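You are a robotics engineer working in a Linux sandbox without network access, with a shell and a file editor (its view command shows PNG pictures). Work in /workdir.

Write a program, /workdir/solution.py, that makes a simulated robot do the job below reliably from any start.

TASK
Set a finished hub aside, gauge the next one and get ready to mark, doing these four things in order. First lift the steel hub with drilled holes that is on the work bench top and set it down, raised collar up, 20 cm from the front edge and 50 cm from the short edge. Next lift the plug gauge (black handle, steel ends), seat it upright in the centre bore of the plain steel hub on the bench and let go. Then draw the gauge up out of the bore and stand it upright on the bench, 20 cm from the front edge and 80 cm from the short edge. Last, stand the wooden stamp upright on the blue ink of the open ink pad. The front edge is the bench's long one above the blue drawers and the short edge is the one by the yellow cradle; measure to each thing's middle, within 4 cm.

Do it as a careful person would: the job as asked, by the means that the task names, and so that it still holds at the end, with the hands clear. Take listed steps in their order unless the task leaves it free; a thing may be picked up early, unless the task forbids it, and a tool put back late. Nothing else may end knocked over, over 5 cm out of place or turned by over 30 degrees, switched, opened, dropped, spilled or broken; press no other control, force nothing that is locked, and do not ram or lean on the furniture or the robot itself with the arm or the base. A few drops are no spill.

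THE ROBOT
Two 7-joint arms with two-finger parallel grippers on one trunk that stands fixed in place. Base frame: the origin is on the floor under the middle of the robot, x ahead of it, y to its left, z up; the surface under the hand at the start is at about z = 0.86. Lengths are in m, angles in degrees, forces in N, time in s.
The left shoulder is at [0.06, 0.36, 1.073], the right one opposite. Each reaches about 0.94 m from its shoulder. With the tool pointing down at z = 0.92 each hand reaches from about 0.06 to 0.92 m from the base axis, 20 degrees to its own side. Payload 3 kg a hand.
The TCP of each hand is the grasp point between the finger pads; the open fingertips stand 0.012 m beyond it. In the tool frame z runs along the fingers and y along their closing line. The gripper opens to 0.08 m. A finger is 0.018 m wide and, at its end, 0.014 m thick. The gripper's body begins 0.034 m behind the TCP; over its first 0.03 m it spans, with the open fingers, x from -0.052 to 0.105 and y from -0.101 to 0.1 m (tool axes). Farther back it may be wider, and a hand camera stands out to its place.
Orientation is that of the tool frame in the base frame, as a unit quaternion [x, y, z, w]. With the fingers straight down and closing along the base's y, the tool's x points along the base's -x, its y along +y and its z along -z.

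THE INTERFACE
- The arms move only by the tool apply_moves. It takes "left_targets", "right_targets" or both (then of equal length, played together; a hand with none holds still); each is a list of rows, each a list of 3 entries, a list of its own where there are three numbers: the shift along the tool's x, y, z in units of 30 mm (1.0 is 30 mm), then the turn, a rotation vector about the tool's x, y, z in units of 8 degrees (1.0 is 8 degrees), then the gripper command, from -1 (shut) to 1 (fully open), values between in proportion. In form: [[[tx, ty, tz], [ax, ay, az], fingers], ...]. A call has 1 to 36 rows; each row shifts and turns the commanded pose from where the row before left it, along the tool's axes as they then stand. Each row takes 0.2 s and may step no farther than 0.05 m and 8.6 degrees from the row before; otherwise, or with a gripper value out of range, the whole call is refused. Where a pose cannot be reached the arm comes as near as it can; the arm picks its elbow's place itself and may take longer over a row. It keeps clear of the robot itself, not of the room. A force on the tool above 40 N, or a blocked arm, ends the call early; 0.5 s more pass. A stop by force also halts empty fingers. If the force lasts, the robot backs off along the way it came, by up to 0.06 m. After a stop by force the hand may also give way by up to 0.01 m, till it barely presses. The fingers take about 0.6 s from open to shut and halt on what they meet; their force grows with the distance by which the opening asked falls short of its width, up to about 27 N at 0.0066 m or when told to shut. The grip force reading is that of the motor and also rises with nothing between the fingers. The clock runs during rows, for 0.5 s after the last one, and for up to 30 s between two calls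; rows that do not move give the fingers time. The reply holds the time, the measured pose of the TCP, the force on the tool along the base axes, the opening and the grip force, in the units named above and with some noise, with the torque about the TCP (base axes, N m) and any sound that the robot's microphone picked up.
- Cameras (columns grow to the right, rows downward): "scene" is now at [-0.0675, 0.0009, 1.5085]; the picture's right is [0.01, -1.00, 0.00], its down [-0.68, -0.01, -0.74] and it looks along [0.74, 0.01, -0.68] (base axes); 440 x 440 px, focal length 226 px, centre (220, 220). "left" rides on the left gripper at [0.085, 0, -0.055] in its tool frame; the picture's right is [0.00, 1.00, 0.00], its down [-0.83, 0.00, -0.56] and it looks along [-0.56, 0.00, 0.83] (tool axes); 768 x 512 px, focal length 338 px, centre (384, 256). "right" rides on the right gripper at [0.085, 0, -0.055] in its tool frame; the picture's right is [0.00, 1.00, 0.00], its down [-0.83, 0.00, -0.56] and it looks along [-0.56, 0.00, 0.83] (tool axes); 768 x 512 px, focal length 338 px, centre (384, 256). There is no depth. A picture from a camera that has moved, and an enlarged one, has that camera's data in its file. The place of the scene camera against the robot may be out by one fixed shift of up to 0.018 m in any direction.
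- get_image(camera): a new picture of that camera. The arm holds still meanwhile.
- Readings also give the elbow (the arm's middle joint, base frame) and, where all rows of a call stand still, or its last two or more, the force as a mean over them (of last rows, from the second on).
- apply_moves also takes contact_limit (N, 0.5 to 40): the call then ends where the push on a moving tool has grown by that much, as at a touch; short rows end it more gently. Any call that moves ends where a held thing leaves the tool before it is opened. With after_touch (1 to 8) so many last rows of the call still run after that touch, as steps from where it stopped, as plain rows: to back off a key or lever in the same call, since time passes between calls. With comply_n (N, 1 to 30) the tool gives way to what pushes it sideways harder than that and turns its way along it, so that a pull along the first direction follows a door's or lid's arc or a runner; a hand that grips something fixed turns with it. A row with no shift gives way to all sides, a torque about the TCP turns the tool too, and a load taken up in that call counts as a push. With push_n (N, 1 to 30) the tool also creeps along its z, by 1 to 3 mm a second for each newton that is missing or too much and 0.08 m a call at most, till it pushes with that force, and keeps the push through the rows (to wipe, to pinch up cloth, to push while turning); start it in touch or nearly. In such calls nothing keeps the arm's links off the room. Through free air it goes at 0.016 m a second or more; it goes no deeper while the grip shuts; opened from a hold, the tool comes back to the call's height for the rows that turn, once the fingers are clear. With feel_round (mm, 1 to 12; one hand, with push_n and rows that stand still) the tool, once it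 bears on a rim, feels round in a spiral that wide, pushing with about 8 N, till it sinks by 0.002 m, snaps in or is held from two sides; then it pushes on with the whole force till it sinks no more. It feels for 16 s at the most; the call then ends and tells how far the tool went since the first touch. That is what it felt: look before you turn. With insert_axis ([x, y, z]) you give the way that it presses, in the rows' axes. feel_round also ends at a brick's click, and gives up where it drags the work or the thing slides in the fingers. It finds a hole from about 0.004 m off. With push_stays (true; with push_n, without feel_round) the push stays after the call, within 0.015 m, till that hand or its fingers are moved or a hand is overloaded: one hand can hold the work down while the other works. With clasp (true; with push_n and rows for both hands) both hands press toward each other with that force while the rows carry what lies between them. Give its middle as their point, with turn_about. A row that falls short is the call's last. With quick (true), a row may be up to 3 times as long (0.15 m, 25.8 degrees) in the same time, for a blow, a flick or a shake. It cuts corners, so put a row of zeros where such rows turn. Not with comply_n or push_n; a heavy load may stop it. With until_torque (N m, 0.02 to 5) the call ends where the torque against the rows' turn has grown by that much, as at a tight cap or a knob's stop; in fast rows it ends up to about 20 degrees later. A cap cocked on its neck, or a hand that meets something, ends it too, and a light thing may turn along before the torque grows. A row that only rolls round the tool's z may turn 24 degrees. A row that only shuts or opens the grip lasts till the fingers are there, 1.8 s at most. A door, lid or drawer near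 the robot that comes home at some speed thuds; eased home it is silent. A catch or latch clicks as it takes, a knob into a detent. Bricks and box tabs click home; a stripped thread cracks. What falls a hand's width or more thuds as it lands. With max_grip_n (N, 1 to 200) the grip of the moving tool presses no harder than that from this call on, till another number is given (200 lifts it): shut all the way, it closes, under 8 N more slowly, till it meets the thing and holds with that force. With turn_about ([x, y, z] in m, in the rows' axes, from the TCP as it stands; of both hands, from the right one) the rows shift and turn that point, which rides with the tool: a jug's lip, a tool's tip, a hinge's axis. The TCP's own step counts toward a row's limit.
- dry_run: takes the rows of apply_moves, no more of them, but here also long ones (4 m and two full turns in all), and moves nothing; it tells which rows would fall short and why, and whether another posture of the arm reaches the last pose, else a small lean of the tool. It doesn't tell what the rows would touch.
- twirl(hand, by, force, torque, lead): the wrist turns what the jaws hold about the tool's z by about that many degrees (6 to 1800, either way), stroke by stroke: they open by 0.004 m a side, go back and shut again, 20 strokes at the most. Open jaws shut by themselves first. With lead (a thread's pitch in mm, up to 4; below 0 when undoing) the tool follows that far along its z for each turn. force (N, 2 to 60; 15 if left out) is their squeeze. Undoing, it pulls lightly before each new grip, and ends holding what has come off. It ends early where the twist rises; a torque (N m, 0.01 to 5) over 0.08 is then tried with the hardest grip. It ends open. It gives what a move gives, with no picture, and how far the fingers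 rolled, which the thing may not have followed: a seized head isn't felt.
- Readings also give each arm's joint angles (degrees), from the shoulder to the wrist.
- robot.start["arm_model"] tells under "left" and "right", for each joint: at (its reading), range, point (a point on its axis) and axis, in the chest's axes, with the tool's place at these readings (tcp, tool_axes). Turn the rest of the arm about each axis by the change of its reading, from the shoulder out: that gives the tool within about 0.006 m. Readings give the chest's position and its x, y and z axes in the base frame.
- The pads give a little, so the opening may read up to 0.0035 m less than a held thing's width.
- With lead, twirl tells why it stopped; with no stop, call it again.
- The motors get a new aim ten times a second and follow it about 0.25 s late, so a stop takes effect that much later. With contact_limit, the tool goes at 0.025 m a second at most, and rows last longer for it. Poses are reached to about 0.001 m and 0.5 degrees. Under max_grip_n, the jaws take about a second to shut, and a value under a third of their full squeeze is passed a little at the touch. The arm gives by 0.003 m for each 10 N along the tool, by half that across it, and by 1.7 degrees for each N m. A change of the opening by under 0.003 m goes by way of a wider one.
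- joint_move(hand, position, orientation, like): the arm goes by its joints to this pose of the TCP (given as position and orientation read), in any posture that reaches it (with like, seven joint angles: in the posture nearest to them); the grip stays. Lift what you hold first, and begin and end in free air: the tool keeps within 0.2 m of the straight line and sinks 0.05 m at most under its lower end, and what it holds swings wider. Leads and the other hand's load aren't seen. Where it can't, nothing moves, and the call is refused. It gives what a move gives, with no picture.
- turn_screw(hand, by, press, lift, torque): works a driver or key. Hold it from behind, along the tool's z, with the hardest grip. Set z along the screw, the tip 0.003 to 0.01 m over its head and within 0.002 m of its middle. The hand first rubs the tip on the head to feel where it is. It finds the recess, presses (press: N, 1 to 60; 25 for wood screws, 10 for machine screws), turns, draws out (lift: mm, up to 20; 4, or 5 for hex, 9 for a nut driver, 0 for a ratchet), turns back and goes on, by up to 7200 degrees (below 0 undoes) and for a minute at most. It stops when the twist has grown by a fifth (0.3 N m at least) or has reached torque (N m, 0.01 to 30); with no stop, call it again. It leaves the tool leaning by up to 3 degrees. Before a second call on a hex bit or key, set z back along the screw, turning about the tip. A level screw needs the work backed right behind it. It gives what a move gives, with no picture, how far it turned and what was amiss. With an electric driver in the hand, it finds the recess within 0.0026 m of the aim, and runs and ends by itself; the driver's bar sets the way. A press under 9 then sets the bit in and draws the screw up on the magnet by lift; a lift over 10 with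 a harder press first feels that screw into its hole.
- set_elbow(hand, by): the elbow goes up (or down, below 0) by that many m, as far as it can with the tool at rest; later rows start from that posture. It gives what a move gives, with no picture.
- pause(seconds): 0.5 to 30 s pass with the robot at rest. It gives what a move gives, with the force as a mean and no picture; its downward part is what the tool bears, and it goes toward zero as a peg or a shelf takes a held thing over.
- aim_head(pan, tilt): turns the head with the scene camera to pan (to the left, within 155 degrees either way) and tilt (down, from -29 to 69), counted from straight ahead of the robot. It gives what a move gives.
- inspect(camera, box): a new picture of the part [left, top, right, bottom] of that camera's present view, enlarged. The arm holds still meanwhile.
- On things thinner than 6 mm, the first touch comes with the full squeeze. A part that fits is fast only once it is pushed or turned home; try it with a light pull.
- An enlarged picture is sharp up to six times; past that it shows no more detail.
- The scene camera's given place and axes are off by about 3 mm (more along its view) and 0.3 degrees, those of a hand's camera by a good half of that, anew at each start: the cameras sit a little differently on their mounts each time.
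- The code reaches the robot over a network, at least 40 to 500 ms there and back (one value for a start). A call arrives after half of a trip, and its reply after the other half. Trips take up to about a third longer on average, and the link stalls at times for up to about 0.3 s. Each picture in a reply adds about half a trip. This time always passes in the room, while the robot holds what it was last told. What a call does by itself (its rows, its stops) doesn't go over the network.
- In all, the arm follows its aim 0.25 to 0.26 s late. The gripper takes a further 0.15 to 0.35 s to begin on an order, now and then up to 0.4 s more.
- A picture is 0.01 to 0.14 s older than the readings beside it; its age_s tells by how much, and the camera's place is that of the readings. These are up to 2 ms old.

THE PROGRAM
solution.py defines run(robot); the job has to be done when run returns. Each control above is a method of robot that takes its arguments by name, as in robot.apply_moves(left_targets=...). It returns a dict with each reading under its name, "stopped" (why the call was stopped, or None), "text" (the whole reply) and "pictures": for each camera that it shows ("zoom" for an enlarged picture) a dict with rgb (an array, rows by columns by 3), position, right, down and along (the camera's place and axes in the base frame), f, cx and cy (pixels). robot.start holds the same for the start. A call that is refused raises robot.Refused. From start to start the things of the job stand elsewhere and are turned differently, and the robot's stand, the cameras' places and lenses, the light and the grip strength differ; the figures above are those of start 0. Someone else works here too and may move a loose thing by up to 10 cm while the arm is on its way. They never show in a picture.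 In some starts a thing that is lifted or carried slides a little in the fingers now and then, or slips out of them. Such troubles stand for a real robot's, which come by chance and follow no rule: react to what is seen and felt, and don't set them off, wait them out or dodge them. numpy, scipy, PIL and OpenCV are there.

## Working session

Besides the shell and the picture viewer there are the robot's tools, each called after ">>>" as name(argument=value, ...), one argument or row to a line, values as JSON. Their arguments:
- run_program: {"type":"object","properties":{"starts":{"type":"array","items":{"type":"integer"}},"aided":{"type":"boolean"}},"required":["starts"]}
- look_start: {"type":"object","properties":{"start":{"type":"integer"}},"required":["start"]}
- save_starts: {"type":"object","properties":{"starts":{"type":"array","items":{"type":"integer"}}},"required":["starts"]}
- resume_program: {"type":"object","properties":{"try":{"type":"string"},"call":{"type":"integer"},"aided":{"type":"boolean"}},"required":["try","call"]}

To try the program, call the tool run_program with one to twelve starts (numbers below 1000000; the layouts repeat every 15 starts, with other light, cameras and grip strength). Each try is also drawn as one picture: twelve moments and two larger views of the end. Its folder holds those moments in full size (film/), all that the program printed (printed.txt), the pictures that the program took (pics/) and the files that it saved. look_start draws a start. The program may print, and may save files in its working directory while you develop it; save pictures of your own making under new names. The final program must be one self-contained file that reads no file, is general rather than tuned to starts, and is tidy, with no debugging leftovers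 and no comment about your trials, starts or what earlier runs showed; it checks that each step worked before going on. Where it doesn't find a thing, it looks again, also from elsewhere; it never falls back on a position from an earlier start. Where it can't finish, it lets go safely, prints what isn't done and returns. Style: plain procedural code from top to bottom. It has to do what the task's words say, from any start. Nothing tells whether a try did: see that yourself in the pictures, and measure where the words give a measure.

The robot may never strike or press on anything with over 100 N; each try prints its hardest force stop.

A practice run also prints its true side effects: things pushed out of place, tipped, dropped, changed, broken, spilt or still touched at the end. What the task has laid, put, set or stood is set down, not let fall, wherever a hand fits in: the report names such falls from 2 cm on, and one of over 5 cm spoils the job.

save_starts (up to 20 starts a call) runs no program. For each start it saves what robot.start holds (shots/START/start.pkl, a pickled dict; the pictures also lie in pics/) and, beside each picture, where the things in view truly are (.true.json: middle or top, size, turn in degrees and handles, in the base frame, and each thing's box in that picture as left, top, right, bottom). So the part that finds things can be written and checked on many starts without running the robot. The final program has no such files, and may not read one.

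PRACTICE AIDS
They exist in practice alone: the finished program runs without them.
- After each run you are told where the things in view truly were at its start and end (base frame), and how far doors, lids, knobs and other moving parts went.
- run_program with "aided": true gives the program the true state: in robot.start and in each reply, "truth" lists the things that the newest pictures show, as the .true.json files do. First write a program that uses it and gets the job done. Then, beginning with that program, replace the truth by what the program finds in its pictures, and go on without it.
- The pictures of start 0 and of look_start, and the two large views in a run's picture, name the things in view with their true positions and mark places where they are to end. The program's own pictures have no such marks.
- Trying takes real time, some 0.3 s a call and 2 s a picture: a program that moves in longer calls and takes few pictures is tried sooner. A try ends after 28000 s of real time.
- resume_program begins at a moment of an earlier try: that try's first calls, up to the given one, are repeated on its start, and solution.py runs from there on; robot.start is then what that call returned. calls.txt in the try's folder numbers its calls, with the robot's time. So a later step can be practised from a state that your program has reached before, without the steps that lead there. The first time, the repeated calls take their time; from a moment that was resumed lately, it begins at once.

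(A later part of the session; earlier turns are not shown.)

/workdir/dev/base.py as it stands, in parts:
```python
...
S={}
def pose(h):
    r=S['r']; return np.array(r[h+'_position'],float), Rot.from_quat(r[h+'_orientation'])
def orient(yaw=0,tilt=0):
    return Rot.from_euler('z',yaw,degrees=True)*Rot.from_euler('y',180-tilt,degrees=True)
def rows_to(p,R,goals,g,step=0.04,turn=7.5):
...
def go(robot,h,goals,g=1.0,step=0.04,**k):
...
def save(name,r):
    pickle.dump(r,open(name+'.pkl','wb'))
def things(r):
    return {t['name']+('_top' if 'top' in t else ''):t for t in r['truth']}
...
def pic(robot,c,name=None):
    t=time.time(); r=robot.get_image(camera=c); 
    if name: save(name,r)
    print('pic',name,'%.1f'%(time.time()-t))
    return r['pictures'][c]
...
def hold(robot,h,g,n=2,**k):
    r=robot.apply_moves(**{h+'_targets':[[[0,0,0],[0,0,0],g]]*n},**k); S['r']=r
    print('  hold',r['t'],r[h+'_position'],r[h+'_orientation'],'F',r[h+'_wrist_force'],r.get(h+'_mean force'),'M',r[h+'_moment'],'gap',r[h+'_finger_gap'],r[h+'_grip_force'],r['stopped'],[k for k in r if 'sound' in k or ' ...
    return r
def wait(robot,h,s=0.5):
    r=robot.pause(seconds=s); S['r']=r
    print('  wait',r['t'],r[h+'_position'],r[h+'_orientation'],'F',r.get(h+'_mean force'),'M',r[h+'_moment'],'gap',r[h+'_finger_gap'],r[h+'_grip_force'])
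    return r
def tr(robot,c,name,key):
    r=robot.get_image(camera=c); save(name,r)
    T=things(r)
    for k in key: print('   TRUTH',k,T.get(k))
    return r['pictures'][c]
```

View /workdir/runs/005_start0/film.png

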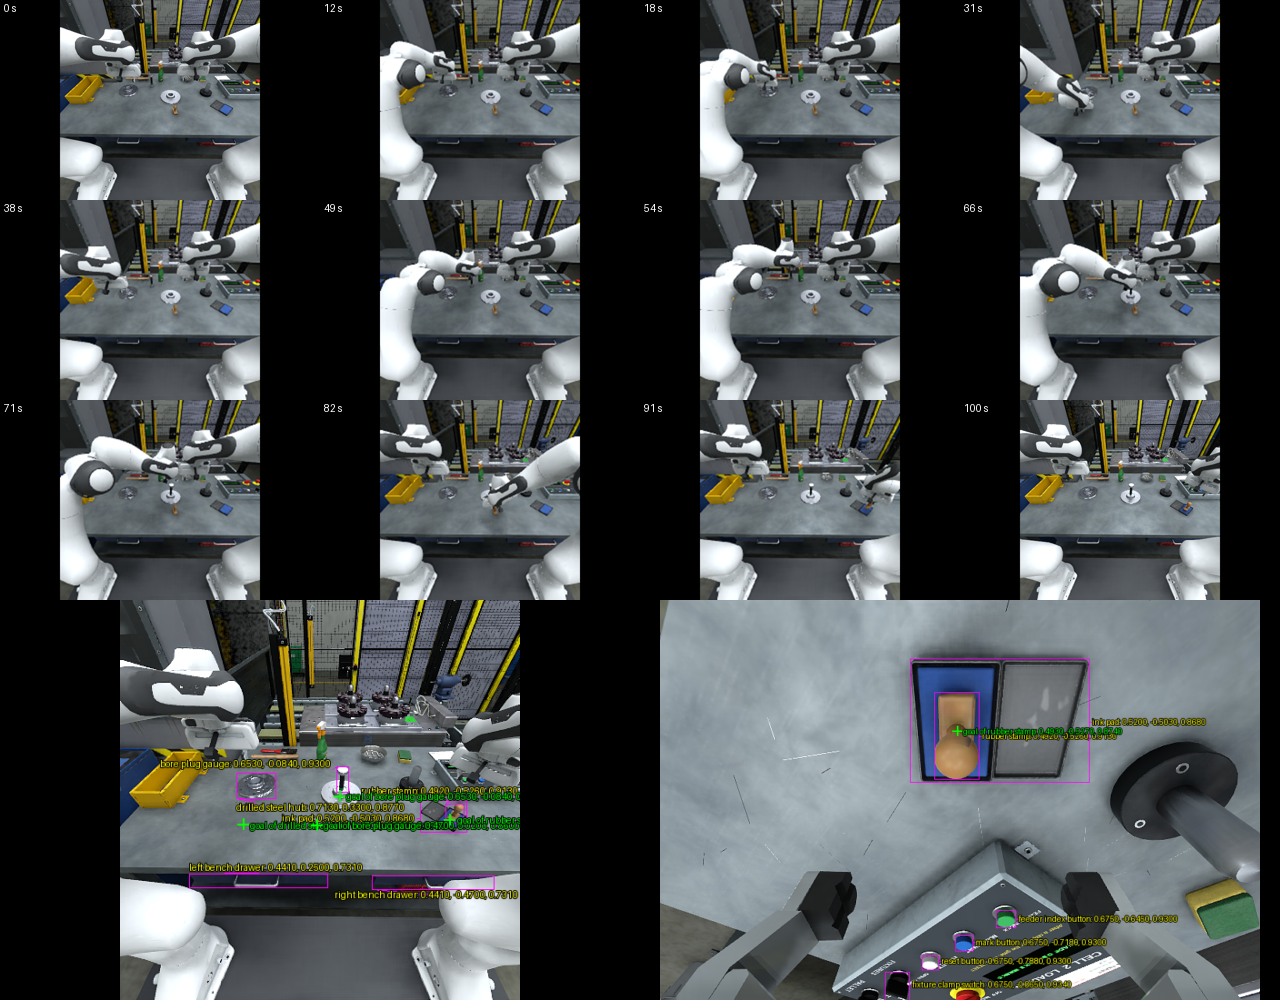

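```bash
cd /workdir/runs/005_start0; head -24 calls.txt; python3 -c "
from PIL import Image
import pickle
def im(n):
    r=pickle.load(open(n+'.pkl','rb')); p=list(r['pictures'].values())[0]; return Image.fromarray(p['rgb']).rotate(180)
W=Image.new('RGB',(1536,1536))
for i,n in enumerate(['b0','b2','b9','b11','b12','b18']):
    I=im(n); I.thumbnail((768,512)); W.paste(I,(768*(i%2),512*(i//2)))
W.save('/workdir/dev/v2.png')
"
```

```text
1 2.2 s apply_moves
2 3.4 s pause
3 4.5 s pause
4 5.6 s apply_moves
5 6.7 s pause
6 9.6 s apply_moves
7 10.6 s apply_moves
8 11.6 s apply_moves
9 12.7 s pause
10 14.2 s apply_moves
11 15.2 s apply_moves
12 15.3 s get_image
13 17.4 s apply_moves
14 17.6 s get_image
15 19.4 s apply_moves
16 20.4 s apply_moves
17 20.5 s get_image
18 22.2 s apply_moves
19 23.5 s pause
20 23.6 s get_image
21 26.7 s apply_moves
22 27.8 s pause
23 27.9 s get_image
24 31.2 s apply_moves
```

View /workdir/dev/v2.png

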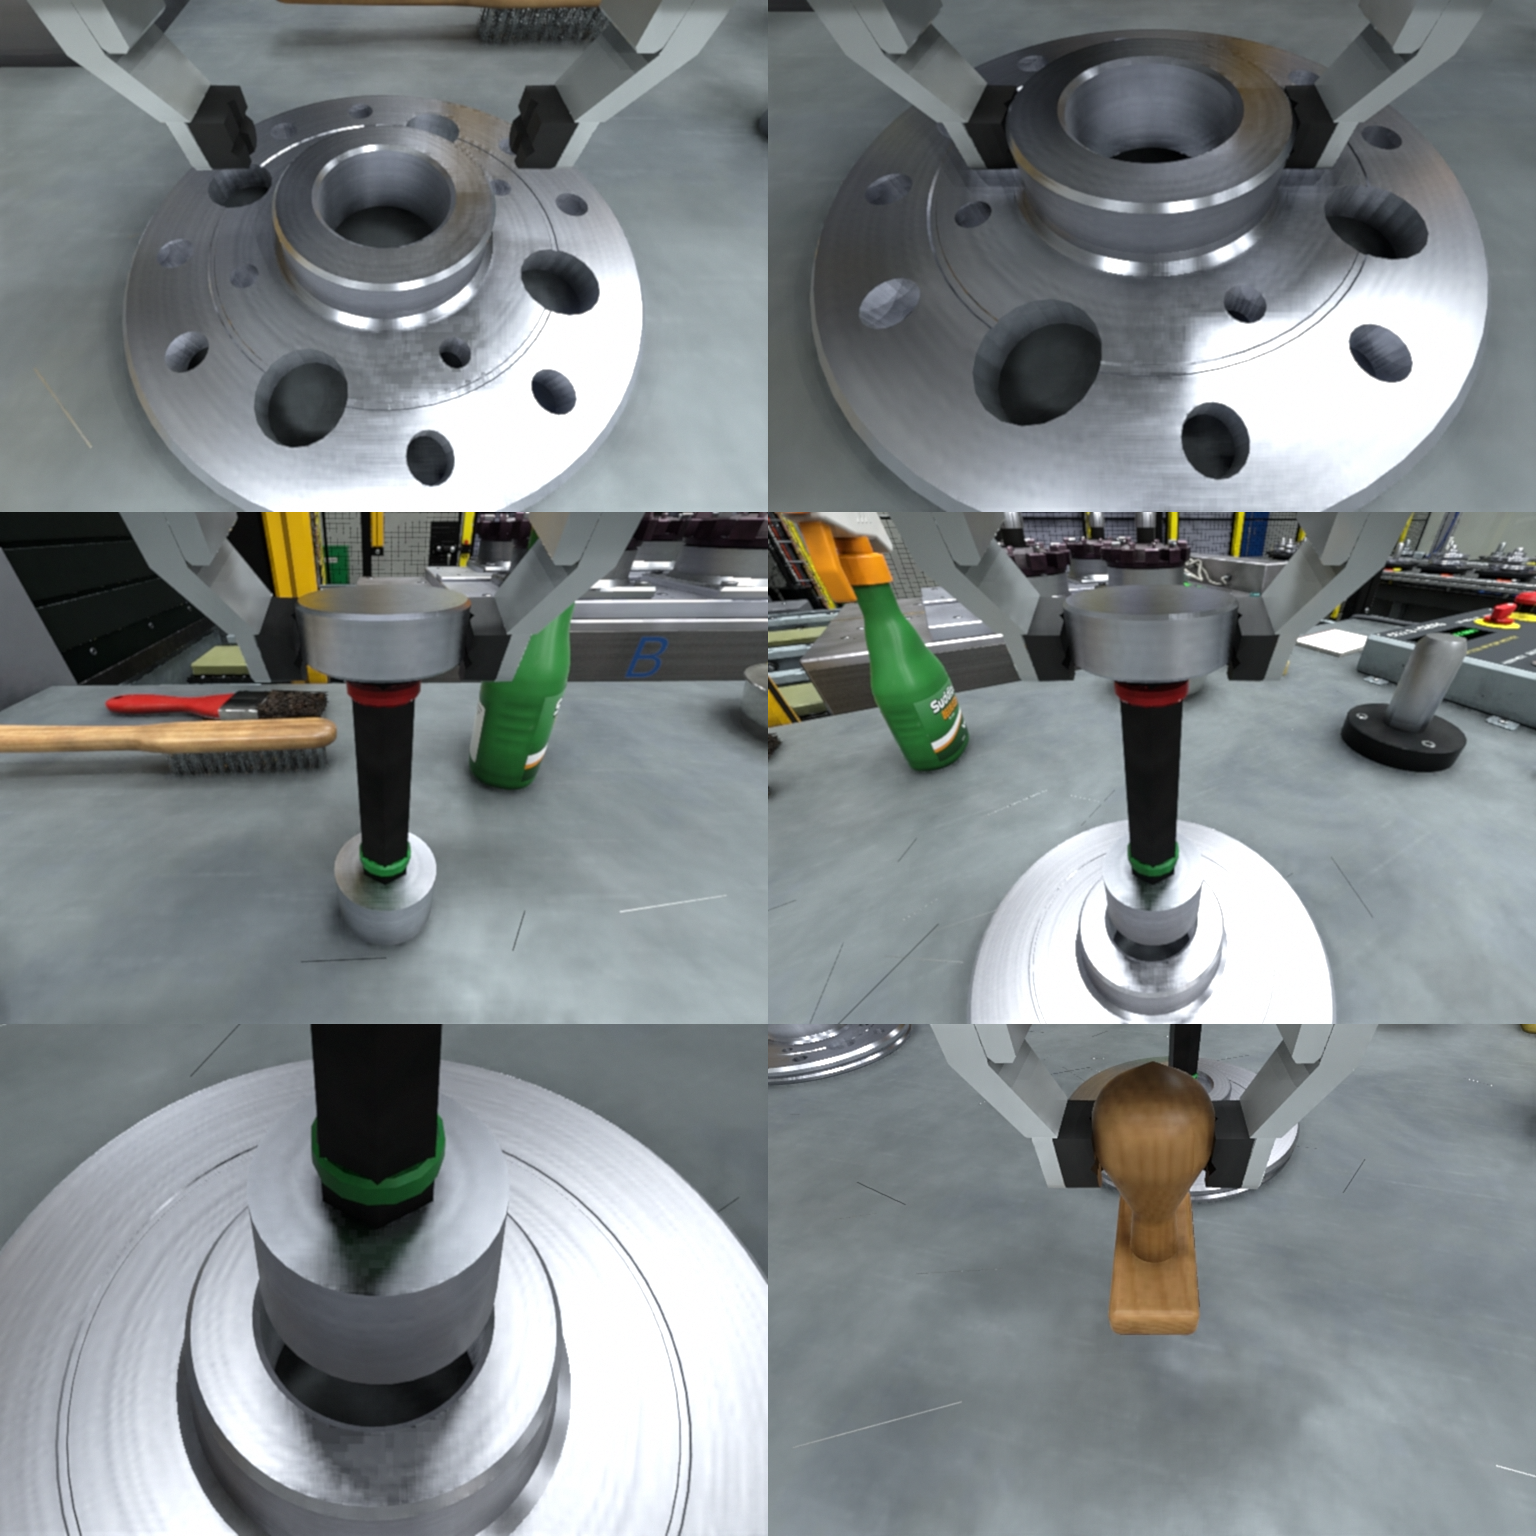

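```bash
cd /workdir; cat dev/base.py > solution.py; cat >> solution.py <<'E'
def step(robot,h,dz,g,n=1,**k):
    r=robot.apply_moves(**{h+'_targets':[[[0,0,-dz/0.03/n],[0,0,0],g]]*n+[[[0,0,0],[0,0,0],g]]*2},**k); S['r']=r
    print('  step',r['t'],r[h+'_position'],r[h+'_orientation'],'F',r[h+'_wrist_force'],r.get(h+'_mean force'),'M',r[h+'_moment'],'gap',r[h+'_finger_gap'],r[h+'_grip_force'],r['stopped'])
    return r
def run(robot):
    S['r']=robot.start
    h='left'
    for i in range(10):
        step(robot,h,0.002,-1,2)
        if i%3==2: tr(robot,h,'c%d'%i,['drilled steel hub'])
    wait(robot,h,3);tr(robot,h,'c10',['drilled steel hub'])
E
```

```text
(no output)
```

>>> resume_program(
  try="005_start0",
  call=16,
  aided=true,
)

```text
start 0: the program ran to its end; ended at 40 s after 15 calls; force stops 0; side effects: done hub is still touched; picture: runs/006_start0/film.png
truly, at the start (base frame, m): drilled steel hub middle [0.75, 0.333, 0.877], turned 69.0 degrees; work bench top [0.69, -0.25, 0.86], turned -90.0 degrees; bore plug gauge middle [0.824, 0.102, 0.93], turned 59.0 degrees; hub bore top [0.653, -0.084, 0.86], turned 131.0 degrees; rubber stamp middle [0.468, -0.107, 0.899], turned 14.0 degrees; ink pad top [0.493, -0.527, 0.874], turned -48.0 degrees; plain steel hub middle [0.653, -0.084, 0.877], turned 171.0 degrees; ink pad middle [0.52, -0.503, 0.868], turned -48.0 degrees; left bench drawer middle [0.441, 0.25, 0.731], slid to 0.0 (shut 0.0, open 0.34); small spray bottle trigger middle [0.911, 0.02, 1.04], turned to -0.0 degrees (shut 0.0, open 20.0)
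truly, at the end (base frame, m): drilled steel hub middle [0.751, 0.333, 0.877], turned 67.0 degrees; work bench top [0.69, -0.25, 0.86], turned -90.0 degrees; bore plug gauge middle [0.824, 0.102, 0.93], turned 59.0 degrees; hub bore top [0.653, -0.084, 0.86], turned 131.0 degrees; rubber stamp middle [0.468, -0.107, 0.899], turned 14.0 degrees; ink pad top [0.493, -0.527, 0.874], turned -48.0 degrees; wire brush middle [0.94, 0.27, 0.88], turned -87.0 degrees; plain steel hub middle [0.653, -0.084, 0.877], turned 171.0 degrees; paint brush middle [1.04, 0.27, 0.868], turned -94.0 degrees; left bench drawer middle [0.441, 0.25, 0.731], slid to 0.0 (shut 0.0, open 0.34); small spray bottle trigger middle [0.911, 0.02, 1.04], turned to -0.0 degrees (shut 0.0, open 20.0); small spray bottle middle [0.94, 0.01, 0.972], turned -20.0 degrees; ink pad middle [0.52, -0.503, 0.868], turned -48.0 degrees
truly, parts that move: left bench drawer slides from 0 (shut) to 340 (open) mm: 0 at the start, 0 to 0 on the way, 0 at the end; small spray bottle trigger turns from 0 (shut) to 20 (open) degrees: -0 at the start, -0 to -0 on the way, -0 at the end
  step 22.6 [0.7504, 0.3324, 0.8876] [0.0, 1.0, 0.0, -0.001] F [-2.9, -0.6, -3.5] [-2.51, -0.39, -2.55] M [0.26, 0.12, 0.12] gap 0.0755 26.6 None
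  step 24.0 [0.7504, 0.3324, 0.8876] [0.0, 1.0, 0.0, 0.0] F [0.1, 2.5, -6.4] [0.5, 2.42, -7.23] M [-0.05, 0.16, -0.01] gap 0.0755 27.6 None
  step 25.4 [0.7504, 0.3324, 0.8876] [-0.001, 1.0, 0.0, -0.001] F [2.4, 3.1, -11.3] [2.48, 2.53, -10.67] M [-0.35, 0.11, -0.15] gap 0.0755 27.5 None
   TRUTH drilled steel hub {'name': 'drilled steel hub', 'centre': [0.75, 0.333, 0.877], 'size': [0.19, 0.19, 0.034], 'yaw': 69.0, 'tilt': 0, 'foot_top_z': [0.86, 0.894]}
  step 27.1 [0.7499, 0.3323, 0.8878] [0.0, 1.0, 0.0, -0.002] F [1.1, 0.0, -18.8] [2.83, 0.83, -15.98] M [-0.07, -0.15, 0.03] gap 0.0755 27.0 None
  step 28.6 [0.7507, 0.333, 0.8885] [-0.001, 1.0, 0.0, -0.002] F [0.4, 1.2, -25.0] [-0.93, -0.42, -24.33] M [-0.01, 0.11, 0.03] gap 0.0755 27.0 None
  step 30.0 [0.7495, 0.3322, 0.8902] [-0.001, 1.0, 0.0, -0.002] F [-0.4, 0.1, -23.9] [-0.76, -0.19, -23.86] M [-0.03, -0.03, 0.06] gap 0.0754 26.4 None
   TRUTH drilled steel hub {'name': 'drilled steel hub', 'centre': [0.749, 0.332, 0.877], 'size': [0.19, 0.19, 0.034], 'yaw': 68.0, 'tilt': 0, 'foot_top_z': [0.86, 0.894]}
  step 31.7 [0.7496, 0.3327, 0.8907] [0.0, 1.0, 0.0, -0.002] F [-0.2, 0.1, -25.8] [0.58, -0.76, -26.37] M [-0.03, -0.03, 0.02] gap 0.0751 26.4 None
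  step 33.1 [0.7502, 0.3329, 0.8919] [0.0, 1.0, 0.0, -0.002] F [0.1, -0.4, -27.6] [-0.36, -0.13, -27.46] M [-0.03, -0.01, -0.04] gap 0.0751 26.4 None
  step 34.5 [0.7504, 0.3327, 0.8947] [0.0, 1.0, 0.0, -0.002] F [0.4, -0.8, -26.5] [-0.51, -0.59, -26.34] M [-0.07, 0.04, -0.06] gap 0.0751 26.7 None
   TRUTH drilled steel hub {'name': 'drilled steel hub', 'centre': [0.75, 0.332, 0.877], 'size': [0.19, 0.19, 0.034], 'yaw': 67.0, 'tilt': 0, 'foot_top_z': [0.86, 0.894]}
  step 36.2 [0.7515, 0.3328, 0.9019] [0.0, 1.0, 0.002, 0.001] F [-1.0, 6.2, -18.0] [-0.34, -0.03, -22.51] M [0.59, -0.04, 0.18] gap 0.0749 23.2 None
  wait 39.8 [0.7514, 0.3327, 0.9026] [0.0, 1.0, 0.0, 0.001] F [1.42, 0.01, -14.3] M [0.05, 0.0, 0.05] gap 0.0753 26.4
   TRUTH drilled steel hub {'name': 'drilled steel hub', 'centre': [0.751, 0.333, 0.877], 'size': [0.19, 0.19, 0.034], 'yaw': 67.0, 'tilt': 0, 'foot_top_z': [0.86, 0.894]}
```

```bash
cd /workdir; cat >> dev/base.py <<'E'
def step(robot,h,d,g,n=1,**k):
    p,R=pose(h)
    if np.isscalar(d): d=[0,0,d]
    r=robot.apply_moves(**{h+'_targets':[[(R.inv().apply(d)/0.03/n).tolist(),[0,0,0],g]]*n+[[[0,0,0],[0,0,0],g]]*2},**k); S['r']=r
    T=things(r).get('drilled steel hub',{}) if 'truth' in r else {}
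    print('  step',r['t'],r[h+'_position'],'F',r.get(h+'_mean force',r[h+'_wrist_force']),'M',r[h+'_moment'],'gap',r[h+'_finger_gap'],r[h+'_grip_force'],T.get('centre'),T.get('tilt'),T.get('yaw'),T.get('foot_top_z'),(r['stopped'] or '')[:80])
    return r
def hubat(robot,h):
    T=things(robot.get_image(camera=h))['drilled steel hub']; return np.array(T['centre']),T['yaw']
def exact(robot,h,q,Q,g,**k):
    go(robot,h,[(q,Q)],g=g,step=0.01,**k)
E
cat dev/base.py > solution.py; cat >> solution.py <<'E'
def run(robot):
    S['r']=robot.start
    h='left'
    for name,yaw,tilt,off,z,g in [('aligned',-1.5,0,0,0.8865,1),('wall',-1.5,0,0.0305,0.887,0),('corner',-12.7,0,0,0.8865,1),('tilted',-1.5,30,0,0.887,1)]:
        print('=====',name)
        c,y=hubat(robot,h)
        Q=orient(yaw,tilt)
        q=c+Q.apply([0,off,0]); q[2]=0.92
        go(robot,h,[(q,Q)],g=g,step=0.01); go(robot,h,[(q,Q)],g=g,step=0.01)
        q[2]=z
        go(robot,h,[(q,Q)],g=g,step=0.005,contact_limit=8)
        hold(robot,h,-1,1); hold(robot,h,-1,2); pic(robot,h,name)
        for i in range(5):
            r=step(robot,h,0.004,-1,3)
        pic(robot,h,name+'2')
        step(robot,h,-0.02,-1,10,contact_limit=25)
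        hold(robot,h,g,1)
        p,R=pose(h)
        go(robot,h,[(p+[0,0,0.04],R)],g=g,step=0.01)
E
```

```text
(no output)
```

>>> resume_program(
  try="005_start0",
  call=11,
  aided=true,
)

```text
start 0: the program ran to its end; ended at 104 s after 64 calls; force stops 2, the hardest at 40 N; side effects: none; picture: runs/007_start0/film.png
truly, at the start (base frame, m): drilled steel hub middle [0.75, 0.333, 0.877], turned 69.0 degrees; work bench top [0.69, -0.25, 0.86], turned -90.0 degrees; bore plug gauge middle [0.824, 0.102, 0.93], turned 59.0 degrees; hub bore top [0.653, -0.084, 0.86], turned 131.0 degrees; rubber stamp middle [0.468, -0.107, 0.899], turned 14.0 degrees; ink pad top [0.493, -0.527, 0.874], turned -48.0 degrees; plain steel hub middle [0.653, -0.084, 0.877], turned 171.0 degrees; ink pad middle [0.52, -0.503, 0.868], turned -48.0 degrees; left bench drawer middle [0.441, 0.25, 0.731], slid to 0.0 (shut 0.0, open 0.34); small spray bottle trigger middle [0.911, 0.02, 1.04], turned to -0.0 degrees (shut 0.0, open 20.0)
truly, at the end (base frame, m): drilled steel hub middle [0.755, 0.336, 0.877], turned 66.0 degrees; work bench top [0.69, -0.25, 0.86], turned -90.0 degrees; bore plug gauge middle [0.824, 0.102, 0.93], turned 59.0 degrees; hub bore top [0.653, -0.084, 0.86], turned 131.0 degrees; rubber stamp middle [0.468, -0.107, 0.899], turned 14.0 degrees; ink pad top [0.493, -0.527, 0.874], turned -48.0 degrees; wire brush middle [0.94, 0.27, 0.88], turned -87.0 degrees; plain steel hub middle [0.653, -0.084, 0.877], turned 171.0 degrees; paint brush middle [1.04, 0.27, 0.868], turned -94.0 degrees; small spray bottle trigger middle [0.911, 0.02, 1.04], turned to -0.0 degrees (shut 0.0, open 20.0); left bench drawer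 middle [0.441, 0.25, 0.731], slid to 0.0 (shut 0.0, open 0.34); small spray bottle middle [0.94, 0.01, 0.972], turned -20.0 degrees; ink pad middle [0.52, -0.503, 0.868], turned -48.0 degrees
truly, parts that move: left bench drawer slides from 0 (shut) to 340 (open) mm: 0 at the start, 0 to 0 on the way, 0 at the end; small spray bottle trigger turns from 0 (shut) to 20 (open) degrees: -0 at the start, -0 to -0 on the way, -0 at the end
7521, 0.3359, 0.9004] F [-0.42, 0.41, -18.0] M [0.07, -0.04, -0.14] gap 0.0753 25.0 [0.751, 0.336, 0.877] 0 69.0 [0.86, 0.894] 
pic corner2 1.3
  step 78.6 [0.7537, 0.3356, 0.9005] F [-0.1, -1.1, -1.3] M [0.35, -0.06, 0.17] gap 0.0754 25.5 [0.753, 0.336, 0.877] 0 69.0 [0.86, 0.894] stopped in row 10 (left hand): the force on the tool changed by as much as was a
  hold 79.8 [0.7528, 0.3357, 0.8995] [0.111, 0.994, -0.001, -0.002] F [0.5, 0.0, 0.4] [0.72, -0.23, 0.16] M [-0.01, 0.01, -0.01] gap 0.08 0.1 None []
left t 81.5 real 1.4 [0.7517, 0.3342, 0.9394] err [-0.0011 -0.0015 -0.0001] ang 0.00 F [-0.1, 0.6, -0.8] gap 0.08 0.0 None []
===== tilted
left t 83.3 real 1.7 [0.7529, 0.3372, 0.9201] err [-0.0001  0.0012  0.0001] ang 0.28 F [0.1, 0.2, 0.4] gap 0.08 0.1 None []
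left t 84.1 real 0.9 [0.7531, 0.3362, 0.9198] err [ 0.0001  0.0002 -0.0002] ang 0.25 F [0.4, 0.2, 0.2] gap 0.08 0.1 None []
left t 86.3 real 2.7 [0.7533, 0.3355, 0.8891] err [ 0.0003 -0.0005  0.0021] ang 0.32 F [-1.5, -1.2, 4.9] gap 0.08 0.1 None []
  hold 87.6 [0.7533, 0.3356, 0.8892] [0.014, 0.965, -0.003, 0.261] F [0.9, -0.2, 2.6] [-0.94, -0.1, 3.58] M [0.45, -0.17, 0.46] gap 0.0756 27.0 None []
  hold 88.6 [0.7531, 0.3356, 0.8891] [0.013, 0.965, -0.004, 0.261] F [-1.5, 2.9, 5.8] [-1.31, 0.36, 3.7] M [0.89, -0.08, 0.9] gap 0.0756 27.3 None []
pic tilted 2.0
  step 90.5 [0.7529, 0.3355, 0.8893] F [-0.78, 2.03, -3.29] M [0.15, -0.11, 0.51] gap 0.0756 27.0 [0.752, 0.336, 0.877] 0 69.0 [0.86, 0.894] 
  step 92.1 [0.7533, 0.3352, 0.8897] F [-1.06, 0.81, -13.71] M [0.63, -0.07, 0.59] gap 0.0755 26.2 [0.753, 0.335, 0.877] 0 69.0 [0.86, 0.894] 
  step 93.7 [0.7545, 0.3358, 0.8908] F [-1.45, -0.3, -23.54] M [-0.07, 0.02, -0.01] gap 0.0757 26.3 [0.754, 0.336, 0.877] 0 68.0 [0.86, 0.894] 
  step 95.4 [0.7551, 0.3359, 0.8977] F [-0.74, 0.59, -20.44] M [-0.02, -0.02, 0.19] gap 0.0757 26.4 [0.754, 0.336, 0.877] 0 66.0 [0.86, 0.894] 
  step 97.0 [0.7547, 0.3355, 0.8995] F [-0.92, -0.26, -23.82] M [0.11, -0.05, 0.19] gap 0.0752 26.0 [0.754, 0.336, 0.877] 0 66.0 [0.86, 0.894] 
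pic tilted2 1.6
  step 100.2 [0.7553, 0.3357, 0.9005] F [0.28, 0.15, 15.7] M [-0.25, 0.07, -0.27] gap 0.0752 25.8 [0.755, 0.336, 0.877] 0 66.0 [0.86, 0.894] 
  hold 102.1 [0.7554, 0.3357, 0.9008] [0.015, 0.963, -0.004, 0.269] F [0.2, 0.7, 0.0] [-0.58, -0.07, -0.44] M [0.0, -0.03, 0.04] gap 0.0801 0.1 None []
left t 103.8 real 1.2 [0.7542, 0.3352, 0.9281] err [-0.0012 -0.0005 -0.0127] ang 1.09 F [0.2, -0.3, -0.6] gap 0.0801 0.0 None []
```

```bash
cd /workdir/runs/007_start0; grep -vE '^(left_|right_|chest|head|t:|left joints|right joints|pic)' printed.txt | cut -c1-230 | head -48;  python3 -c "
from PIL import Image
import pickle
def im(n):
    r=pickle.load(open(n+'.pkl','rb')); p=list(r['pictures'].values())[0]; return Image.fromarray(p['rgb']).rotate(180)
W=Image.new('RGB',(1536,1024))
for i,n in enumerate(['aligned','aligned2','wall','wall2']):
    I=im(n); I.thumbnail((768,512)); W.paste(I,(768*(i%2),512*(i//2)))
W.save('/workdir/dev/v2.png')
"
```

```text
===== aligned
left t 17.7 real 1.0 [0.7503, 0.3325, 0.9203] err [ 0.0003 -0.0005  0.0003] ang 0.12 F [0.6, -1.3, 1.0] gap 0.0801 0.1 None []
left t 18.6 real 1.4 [0.749, 0.3328, 0.92] err [-0.001  -0.0002  0.    ] ang 0.12 F [0.3, 0.4, 0.8] gap 0.0801 0.1 None []
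left t 20.6 real 2.2 [0.75, 0.3327, 0.8863] err [ 0.     -0.0003 -0.0002] ang 0.33 F [-1.2, 0.1, 2.3] gap 0.0801 0.1 None []
  hold 22.3 [0.7501, 0.3327, 0.8865] [0.016, 1.0, 0.0, 0.0] F [0.1, -0.4, 1.7] [-0.66, 0.1, 2.5] M [0.56, -0.08, 0.29] gap 0.0757 26.5 None []
  hold 23.4 [0.7501, 0.3327, 0.8865] [0.016, 1.0, 0.0, 0.0] F [0.0, -0.1, 3.3] [0.01, 0.13, 2.67] M [0.27, -0.05, 0.17] gap 0.0757 27.4 None []
  step 25.2 [0.7501, 0.3327, 0.8865] F [-0.59, 2.33, -4.17] M [-0.14, -0.11, -0.08] gap 0.0757 27.2 [0.75, 0.333, 0.877] 0 69.0 [0.86, 0.894] 
  step 26.8 [0.7501, 0.3327, 0.8865] F [-1.59, -0.02, -16.71] M [0.08, -0.02, 0.07] gap 0.0757 26.7 [0.75, 0.333, 0.877] 0 69.0 [0.86, 0.894] 
  step 28.5 [0.7498, 0.3332, 0.8871] F [-0.58, -0.87, -20.29] M [-0.02, 0.06, 0.02] gap 0.0757 27.3 [0.75, 0.333, 0.877] 0 69.0 [0.86, 0.894] 
  step 30.1 [0.7505, 0.3332, 0.891] F [-0.64, 0.27, -25.0] M [0.29, 0.08, 0.25] gap 0.0758 27.2 [0.751, 0.333, 0.877] 0 67.0 [0.86, 0.894] stopped in row 5 (left hand): the force on the tool passed its limit at 40 N (th
  step 31.8 [0.7505, 0.3332, 0.891] F [2.03, -0.13, -13.13] M [-0.24, -0.02, -0.04] gap 0.0758 26.5 [0.751, 0.333, 0.877] 0 67.0 [0.86, 0.894] 
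  step 34.8 [0.751, 0.3333, 0.8896] F [-9.56, 0.46, 27.19] M [-0.49, 0.02, -0.22] gap 0.0757 26.2 [0.751, 0.333, 0.877] 0 67.0 [0.86, 0.894] stopped in row 12 (left hand): the force on the tool passed its limit at 40 N (t
  hold 36.5 [0.751, 0.3333, 0.8897] [0.012, 1.0, 0.001, 0.005] F [0.3, 0.2, 0.1] [-0.18, -0.02, -0.32] M [0.0, -0.02, -0.01] gap 0.0799 0.2 None []
left t 38.1 real 1.6 [0.7523, 0.3334, 0.9302] err [0.0013 0.0001 0.0005] ang 0.00 F [0.5, 0.4, -0.6] gap 0.0799 0.0 None []
===== wall
left t 39.7 real 1.4 [0.7515, 0.3634, 0.9182] err [-0.0003 -0.0001 -0.0018] ang 0.48 F [-0.2, -0.1, 0.8] gap 0.04 0.0 None []
left t 40.5 real 0.8 [0.7525, 0.3632, 0.9203] err [ 0.0007 -0.0003  0.0003] ang 0.35 F [-0.1, 0.4, 0.0] gap 0.04 0.0 None []
left t 42.6 real 2.5 [0.7509, 0.3636, 0.8873] err [-0.0009  0.0001  0.0003] ang 0.12 F [0.4, 0.0, 0.4] gap 0.04 0.1 None []
  hold 43.9 [0.7509, 0.3636, 0.8872] [0.01, 1.0, 0.0, 0.0] F [-0.4, 0.5, -0.9] [-0.04, 0.1, 0.1] M [0.0, 0.0, 0.19] gap 0.0148 27.3 None []
  hold 44.9 [0.7509, 0.3636, 0.8872] [0.009, 1.0, 0.0, 0.0] F [-1.1, -0.1, 0.5] [-0.11, 0.0, 0.08] M [0.0, 0.02, 0.18] gap 0.0147 27.7 None []
  step 46.8 [0.7509, 0.3636, 0.8872] F [1.47, -0.36, -9.26] M [-0.05, -0.04, 0.23] gap 0.0147 27.3 [0.751, 0.333, 0.877] 0 67.0 [0.86, 0.894] 
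  step 48.4 [0.7505, 0.3637, 0.8873] F [3.25, -0.51, -17.59] M [-0.05, -0.17, 0.3] gap 0.0147 27.2 [0.75, 0.333, 0.877] 0 67.0 [0.86, 0.894] 
  step 50.0 [0.7508, 0.3638, 0.8891] F [1.0, 0.76, -24.45] M [0.3, 0.0, 0.08] gap 0.0149 27.0 [0.75, 0.334, 0.878] 1 66.0 [0.86, 0.897] 
  step 51.8 [0.7502, 0.3635, 0.8927] F [0.02, -1.38, -25.49] M [0.27, 0.01, 0.01] gap 0.0149 27.5 [0.749, 0.333, 0.878] 1 66.0 [0.86, 0.897] 
  step 53.4 [0.7507, 0.3644, 0.8976] F [-0.26, 0.38, -24.08] M [0.2, 0.0, -0.07] gap 0.0148 26.6 [0.75, 0.334, 0.878] 1 66.0 [0.86, 0.897] 
  step 56.6 [0.7523, 0.364, 0.8966] F [-11.06, 0.01, 8.61] M [0.01, 0.21, -0.19] gap 0.0148 27.5 [0.751, 0.334, 0.877] 0 66.0 [0.86, 0.894] 
  hold 58.7 [0.753, 0.3641, 0.8972] [0.016, 1.0, 0.0, 0.005] F [-0.1, 0.0, 0.8] [-1.96, -0.24, -2.34] M [0.02, 0.0, 0.01] gap 0.0396 0.0 None []
left t 60.3 real 1.8 [0.7508, 0.3635, 0.9264] err [-0.0022 -0.0006 -0.0108] ang 0.73 F [0.1, -0.6, -1.0] gap 0.0396 0.1 None []
===== corner
left t 62.0 real 1.4 [0.7522, 0.3332, 0.9202] err [ 0.0002 -0.0008  0.0002] ang 0.04 F [-0.6, 0.1, 0.3] gap 0.0797 0.1 None []
left t 62.9 real 0.9 [0.7519, 0.3342, 0.9204] err [-0.0001  0.0002  0.0004] ang 0.16 F [0.2, -1.4, 0.0] gap 0.0797 0.1 None []
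left t 64.9 real 1.6 [0.7529, 0.334, 0.8863] err [ 0.0009  0.     -0.0002] ang 0.16 F [0.3, 0.7, -0.4] gap 0.0797 0.2 None []
  hold 66.4 [0.7526, 0.3336, 0.8863] [0.112, 0.994, 0.0, 0.001] F [0.3, -2.7, -0.2] [-0.18, -1.9, 0.3] M [-0.23, 0.1, -0.06] gap 0.076 27.3 None []
  hold 67.5 [0.7526, 0.3336, 0.8863] [0.112, 0.994, 0.0, 0.001] F [0.7, -2.1, 0.3] [-0.03, -2.94, -0.16] M [0.06, 0.21, 0.08] gap 0.076 26.8 None []
  step 69.3 [0.7526, 0.3336, 0.8864] F [3.0, -3.39, -6.26] M [-0.18, -0.18, -0.17] gap 0.076 27.3 [0.752, 0.334, 0.877] 0 66.0 [0.86, 0.894] 
  step 70.9 [0.7508, 0.3347, 0.8865] F [2.54, -2.63, -12.37] M [0.18, -0.19, -0.16] gap 0.076 27.0 [0.75, 0.335, 0.877] 0 66.0 [0.86, 0.894] 
  step 72.5 [0.7511, 0.3358, 0.8869] F [-0.54, -0.89, -22.74] M [0.11, -0.04, 0.0] gap 0.076 26.7 [0.75, 0.336, 0.877] 0 66.0 [0.86, 0.894] 
  step 74.2 [0.7526, 0.3355, 0.8945] F [-0.4, -0.36, -22.41] M [-0.02, -0.04, -0.17] gap 0.0756 25.8 [0.751, 0.336, 0.877] 0 68.0 [0.86, 0.894] 
  step 75.9 [0.7521, 0.3359, 0.9004] F [-0.42, 0.41, -18.0] M [0.07, -0.04, -0.14] gap 0.0753 25.0 [0.751, 0.336, 0.877] 0 69.0 [0.86, 0.894] 
  step 78.6 [0.7537, 0.3356, 0.9005] F [-0.1, -1.1, -1.3] M [0.35, -0.06, 0.17] gap 0.0754 25.5 [0.753, 0.336, 0.877] 0 69.0 [0.86, 0.894] stopped in row 10 (left hand): the force on the tool changed by as much as was a
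  hold 79.8 [0.7528, 0.3357, 0.8995] [0.111, 0.994, -0.001, -0.002] F [0.5, 0.0, 0.4] [0.72, -0.23, 0.16] M [-0.01, 0.01, -0.01] gap 0.08 0.1 None []
left t 81.5 real 1.4 [0.7517, 0.3342, 0.9394] err [-0.0011 -0.0015 -0.0001] ang 0.00 F [-0.1, 0.6, -0.8] gap 0.08 0.0 None []
===== tilted
left t 83.3 real 1.7 [0.7529, 0.3372, 0.9201] err [-0.0001  0.0012  0.0001] ang 0.28 F [0.1, 0.2, 0.4] gap 0.08 0.1 None []
left t 84.1 real 0.9 [0.7531, 0.3362, 0.9198] err [ 0.0001  0.0002 -0.0002] ang 0.25 F [0.4, 0.2, 0.2] gap 0.08 0.1 None []
left t 86.3 real 2.7 [0.7533, 0.3355, 0.8891] err [ 0.0003 -0.0005  0.0021] ang 0.32 F [-1.5, -1.2, 4.9] gap 0.08 0.1 None []
  hold 87.6 [0.7533, 0.3356, 0.8892] [0.014, 0.965, -0.003, 0.261] F [0.9, -0.2, 2.6] [-0.94, -0.1, 3.58] M [0.45, -0.17, 0.46] gap 0.0756 27.0 None []
  hold 88.6 [0.7531, 0.3356, 0.8891] [0.013, 0.965, -0.004, 0.261] F [-1.5, 2.9, 5.8] [-1.31, 0.36, 3.7] M [0.89, -0.08, 0.9] gap 0.0756 27.3 None []
```

View /workdir/dev/v2.png

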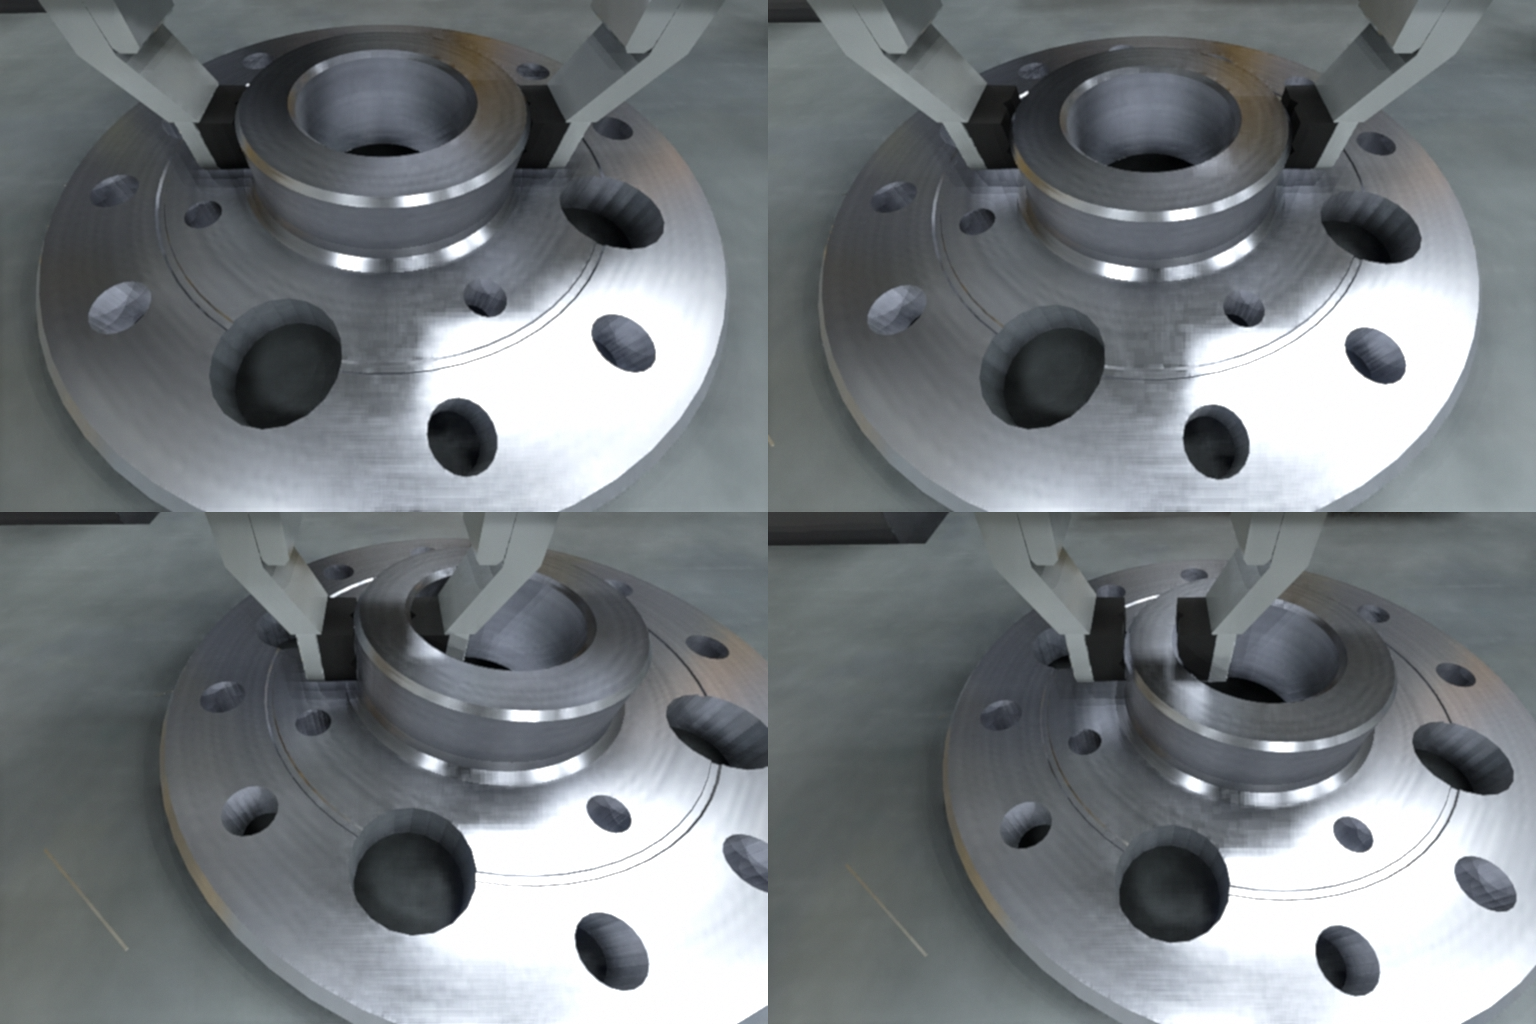

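```bash
cd /workdir; cat >> dev/base.py <<'E'
CMD={}
def gc(robot,h,goals,g,step=0.04,turn=7.5,settle=0,**k):
    p,R=CMD.get(h) or pose(h)
    rows=rows_to(p,R,goals,g,step,turn)+[[[0,0,0],[0,0,0],g]]*settle
    while rows:
        r=robot.apply_moves(**{h+'_targets':rows[:36]},**k); rows=rows[36:]
        S['r']=r
        if r['stopped']: break
    CMD[h]=(np.array(goals[-1][0],float),goals[-1][1]) if not r['stopped'] else pose(h)
    T=things(r).get('drilled steel hub',{}) if 'truth' in r else {}
    print('  gc',r['t'],r[h+'_position'],'err',np.round((np.array(r[h+'_position'])-goals[-1][0])*1000,1),np.round((pose(h)[1]*goals[-1][1].inv()).as_rotvec(degrees=True),1),'F',r.get(h+'_mean force',r[h+'_wrist_force']),'M',r[h+'_moment'],'gap',r[h+'_finger_gap'],r[h+'_grip_force'],T.get('centre'),T.get('tilt'),T.get('foot_top_z'),r[h+'_joint angles'],(r['stopped'] or '')[:100])
    return r
E
cat dev/base.py > solution.py; cat >> solution.py <<'E'
def run(robot):
    S['r']=robot.start
    h='left'
    c=np.array([0.75,0.333,0.86]); d=np.array([1.,0,0]); up=np.array([0,0,1.])
    Q=orient(90,0); q=c+0.058*d+0.014*up
    gc(robot,h,[(q+0.06*up,Q)],1,step=0.02,settle=2)
    gc(robot,h,[(q+0.04*up,Q)],1,step=0.02,settle=2); pic(robot,h,'d0')
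    gc(robot,h,[(q,Q)],1,step=0.005,contact_limit=8)
    hold(robot,h,-1,1); hold(robot,h,-1,2); pic(robot,h,'d1')
    piv=c-0.094*d; ax=np.cross(d,up)
    def at(th,lift=0):
        T=Rot.from_rotvec(ax*np.radians(th)); return piv+T.apply(q-piv)+lift*up,T*Q
    print(robot.dry_run(left_targets=rows_to(q,Q,[at(t) for t in range(6,91,6)],-1))['text'])
    for th in [2,4,7,10,15,20,30,40,50,60,70,80]:
        gc(robot,h,[at(th,min(th,4)/4*0.003)],-1,step=0.005,turn=1.5,settle=2)
        if th in (10,40,80): pic(robot,h,'d%d'%th)
    for l in [0.008,0.014,0.03]:
        gc(robot,h,[at(80,l)],-1,step=0.003,settle=2)
    wait(robot,h,3); pic(robot,h,'d90'); pic(robot,'scene','d91')
    p,R=at(80,0.03)
    gc(robot,h,[(p+[-0.1,0,0],R)],-1,step=0.01,settle=2)
    gc(robot,h,[(p+[-0.28,0,0],R)],-1,step=0.01,settle=2); pic(robot,h,'d92')
E
```

```text
(no output)
```

>>> resume_program(
  try="005_start0",
  call=9,
  aided=true,
)

```text
start 0: the program ran to its end; ended at 67 s after 32 calls; force stops 0; side effects: done hub tipped; done hub is still touched; picture: runs/008_start0/film.png
truly, at the start (base frame, m): drilled steel hub middle [0.75, 0.333, 0.877], turned 69.0 degrees; work bench top [0.69, -0.25, 0.86], turned -90.0 degrees; bore plug gauge middle [0.824, 0.102, 0.93], turned 59.0 degrees; hub bore top [0.653, -0.084, 0.86], turned 131.0 degrees; rubber stamp middle [0.468, -0.107, 0.899], turned 14.0 degrees; ink pad top [0.493, -0.527, 0.874], turned -48.0 degrees; plain steel hub middle [0.653, -0.084, 0.877], turned 171.0 degrees; ink pad middle [0.52, -0.503, 0.868], turned -48.0 degrees; left bench drawer middle [0.441, 0.25, 0.731], slid to 0.0 (shut 0.0, open 0.34); small spray bottle trigger middle [0.911, 0.02, 1.04], turned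 to -0.0 degrees (shut 0.0, open 20.0)
truly, at the end (base frame, m): drilled steel hub middle [0.434, 0.333, 1.084], turned 79.0 degrees; work bench top [0.69, -0.25, 0.86], turned -90.0 degrees; bore plug gauge middle [0.824, 0.102, 0.93], turned 59.0 degrees; hub bore top [0.653, -0.084, 0.86], turned 131.0 degrees; rubber stamp middle [0.468, -0.107, 0.899], turned 14.0 degrees; ink pad top [0.493, -0.527, 0.874], turned -48.0 degrees; plain steel hub middle [0.653, -0.084, 0.877], turned 171.0 degrees; ink pad middle [0.52, -0.503, 0.868], turned -48.0 degrees; left bench drawer middle [0.441, 0.25, 0.731], slid to 0.0 (shut 0.0, open 0.34); small spray bottle trigger middle [0.911, 0.02, 1.04], turned to -0.0 degrees (shut 0.0, open 20.0)
truly, parts that move: left bench drawer slides from 0 (shut) to 340 (open) mm: 0 at the start, 0 to 0 on the way, 0 at the end; small spray bottle trigger turns from 0 (shut) to 20 (open) degrees: -0 at the start, -0 to -0 on the way, -0 at the end
.0712 26.9 [0.729, 0.333, 0.922] 30 [0.845, 0.998] [17.6, 29.2, -15.1, 109.0, 18.7, 13.2, 79.4] 
  gc 40.1 [0.7643, 0.3334, 0.9696] err [ 0.9  0.4 -1.8] [-0.2 -0.1  0.2] F [-0.61, -0.35, -21.95] M [-0.02, -0.46, 0.07] gap 0.0712 26.2 [0.718, 0.334, 0.933] 40 [0.841, 1.026] [13.6, 24.9, -8.7, 117.4, 22.3, -2.1, 74.7] 
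pic d40 1.7
  gc 42.8 [0.7441, 0.3325, 0.9864] err [ 1.1 -0.5 -2. ] [-0.3  0.1  0. ] F [-0.59, -0.91, -23.23] M [-0.04, -0.37, 0.11] gap 0.0712 27.1 [0.705, 0.333, 0.943] 50 [0.837, 1.049] [1.1, 22.4, 5.6, 124.9, 19.8, -18.1, 73.8] 
  gc 45.3 [0.7213, 0.3332, 0.9993] err [ 1.4  0.2 -2.3] [ 0.1  0.6 -0. ] F [0.3, -0.1, -27.21] M [-0.12, -0.51, 0.02] gap 0.0712 26.3 [0.69, 0.334, 0.95] 59 [0.834, 1.066] [13.1, 22.0, -10.6, 131.9, 1.5, -32.8, 93.7] 
  gc 46.1 [0.7214, 0.3335, 0.9994] err [ 26.6   0.5 -11.2] [ 0.2 10.4  0. ] F [0.4, -0.7, -26.6] M [-0.02, -0.68, 0.0] gap 0.0712 26.1 [0.69, 0.334, 0.95] 59 [0.834, 1.066] [13.1, 22.0, -10.7, 131.8, 1.5, -32.9, 93.6] 
  gc 47.1 [0.7202, 0.3333, 1.0006] err [ 51.6   0.3 -14.5] [ 0.2 20.3  0. ] F [-0.5, -0.1, -29.7] M [-0.01, -0.7, -0.03] gap 0.0712 26.7 [0.689, 0.334, 0.951] 60 [0.835, 1.067] [14.1, 21.9, -11.8, 132.1, 1.2, -33.2, 94.2] 
pic d80 1.5
  gc 48.8 [0.7218, 0.333, 1.0061] err [ 53.2   0.  -14. ] [ 0.3 20.2  0. ] F [0.1, -0.28, -29.28] M [-0.05, -0.73, 0.02] gap 0.0712 26.9 [0.691, 0.334, 0.956] 60 [0.84, 1.073] [14.1, 21.3, -11.8, 131.9, 1.2, -32.5, 94.0] 
  gc 51.2 [0.7238, 0.3319, 1.0148] err [ 55.2  -1.1 -11.3] [ 0.2 20.4 -0.1] F [0.19, 0.03, -29.51] M [-0.04, -0.69, 0.01] gap 0.0712 26.5 [0.693, 0.333, 0.965] 60 [0.849, 1.081] [14.3, 20.2, -11.8, 131.6, 1.5, -31.0, 93.7] 
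  gc 53.4 [0.7298, 0.3324, 1.0297] err [ 61.2  -0.6 -12.4] [ 0.2 20.4  0. ] F [0.1, -0.11, -29.38] M [-0.02, -0.7, -0.01] gap 0.0712 26.5 [0.699, 0.333, 0.98] 60 [0.864, 1.096] [14.2, 18.9, -11.8, 130.5, 1.5, -28.6, 93.3] 
  wait 57.0 [0.7297, 0.3324, 1.0297] [-0.613, 0.614, -0.35, 0.352] F [0.0, -0.1, -29.37] M [-0.04, -0.74, -0.04] gap 0.0712 26.9
pic d90 1.5
pic d91 0.9
  gc 61.2 [0.6364, 0.3333, 1.0641] err [67.8  0.3 22. ] [ 0.1 20.3 -0.1] F [-0.21, -0.03, -29.13] M [-0.02, -0.73, 0.0] gap 0.0712 26.4 [0.605, 0.334, 1.015] 60 [0.898, 1.131] [18.9, 1.9, -13.5, 148.4, 8.9, -30.2, 85.2] 
  gc 66.4 [0.4643, 0.3319, 1.134] err [75.7 -1.1 91.9] [ 0.  20.2 -0.2] F [-0.44, 0.17, -29.33] M [-0.04, -0.72, 0.0] gap 0.0712 26.5 [0.434, 0.333, 1.084] 60 [0.968, 1.201] [14.2, -38.2, 10.8, 167.1, 71.7, -16.7, 36.6] 
pic d92 2.0
```

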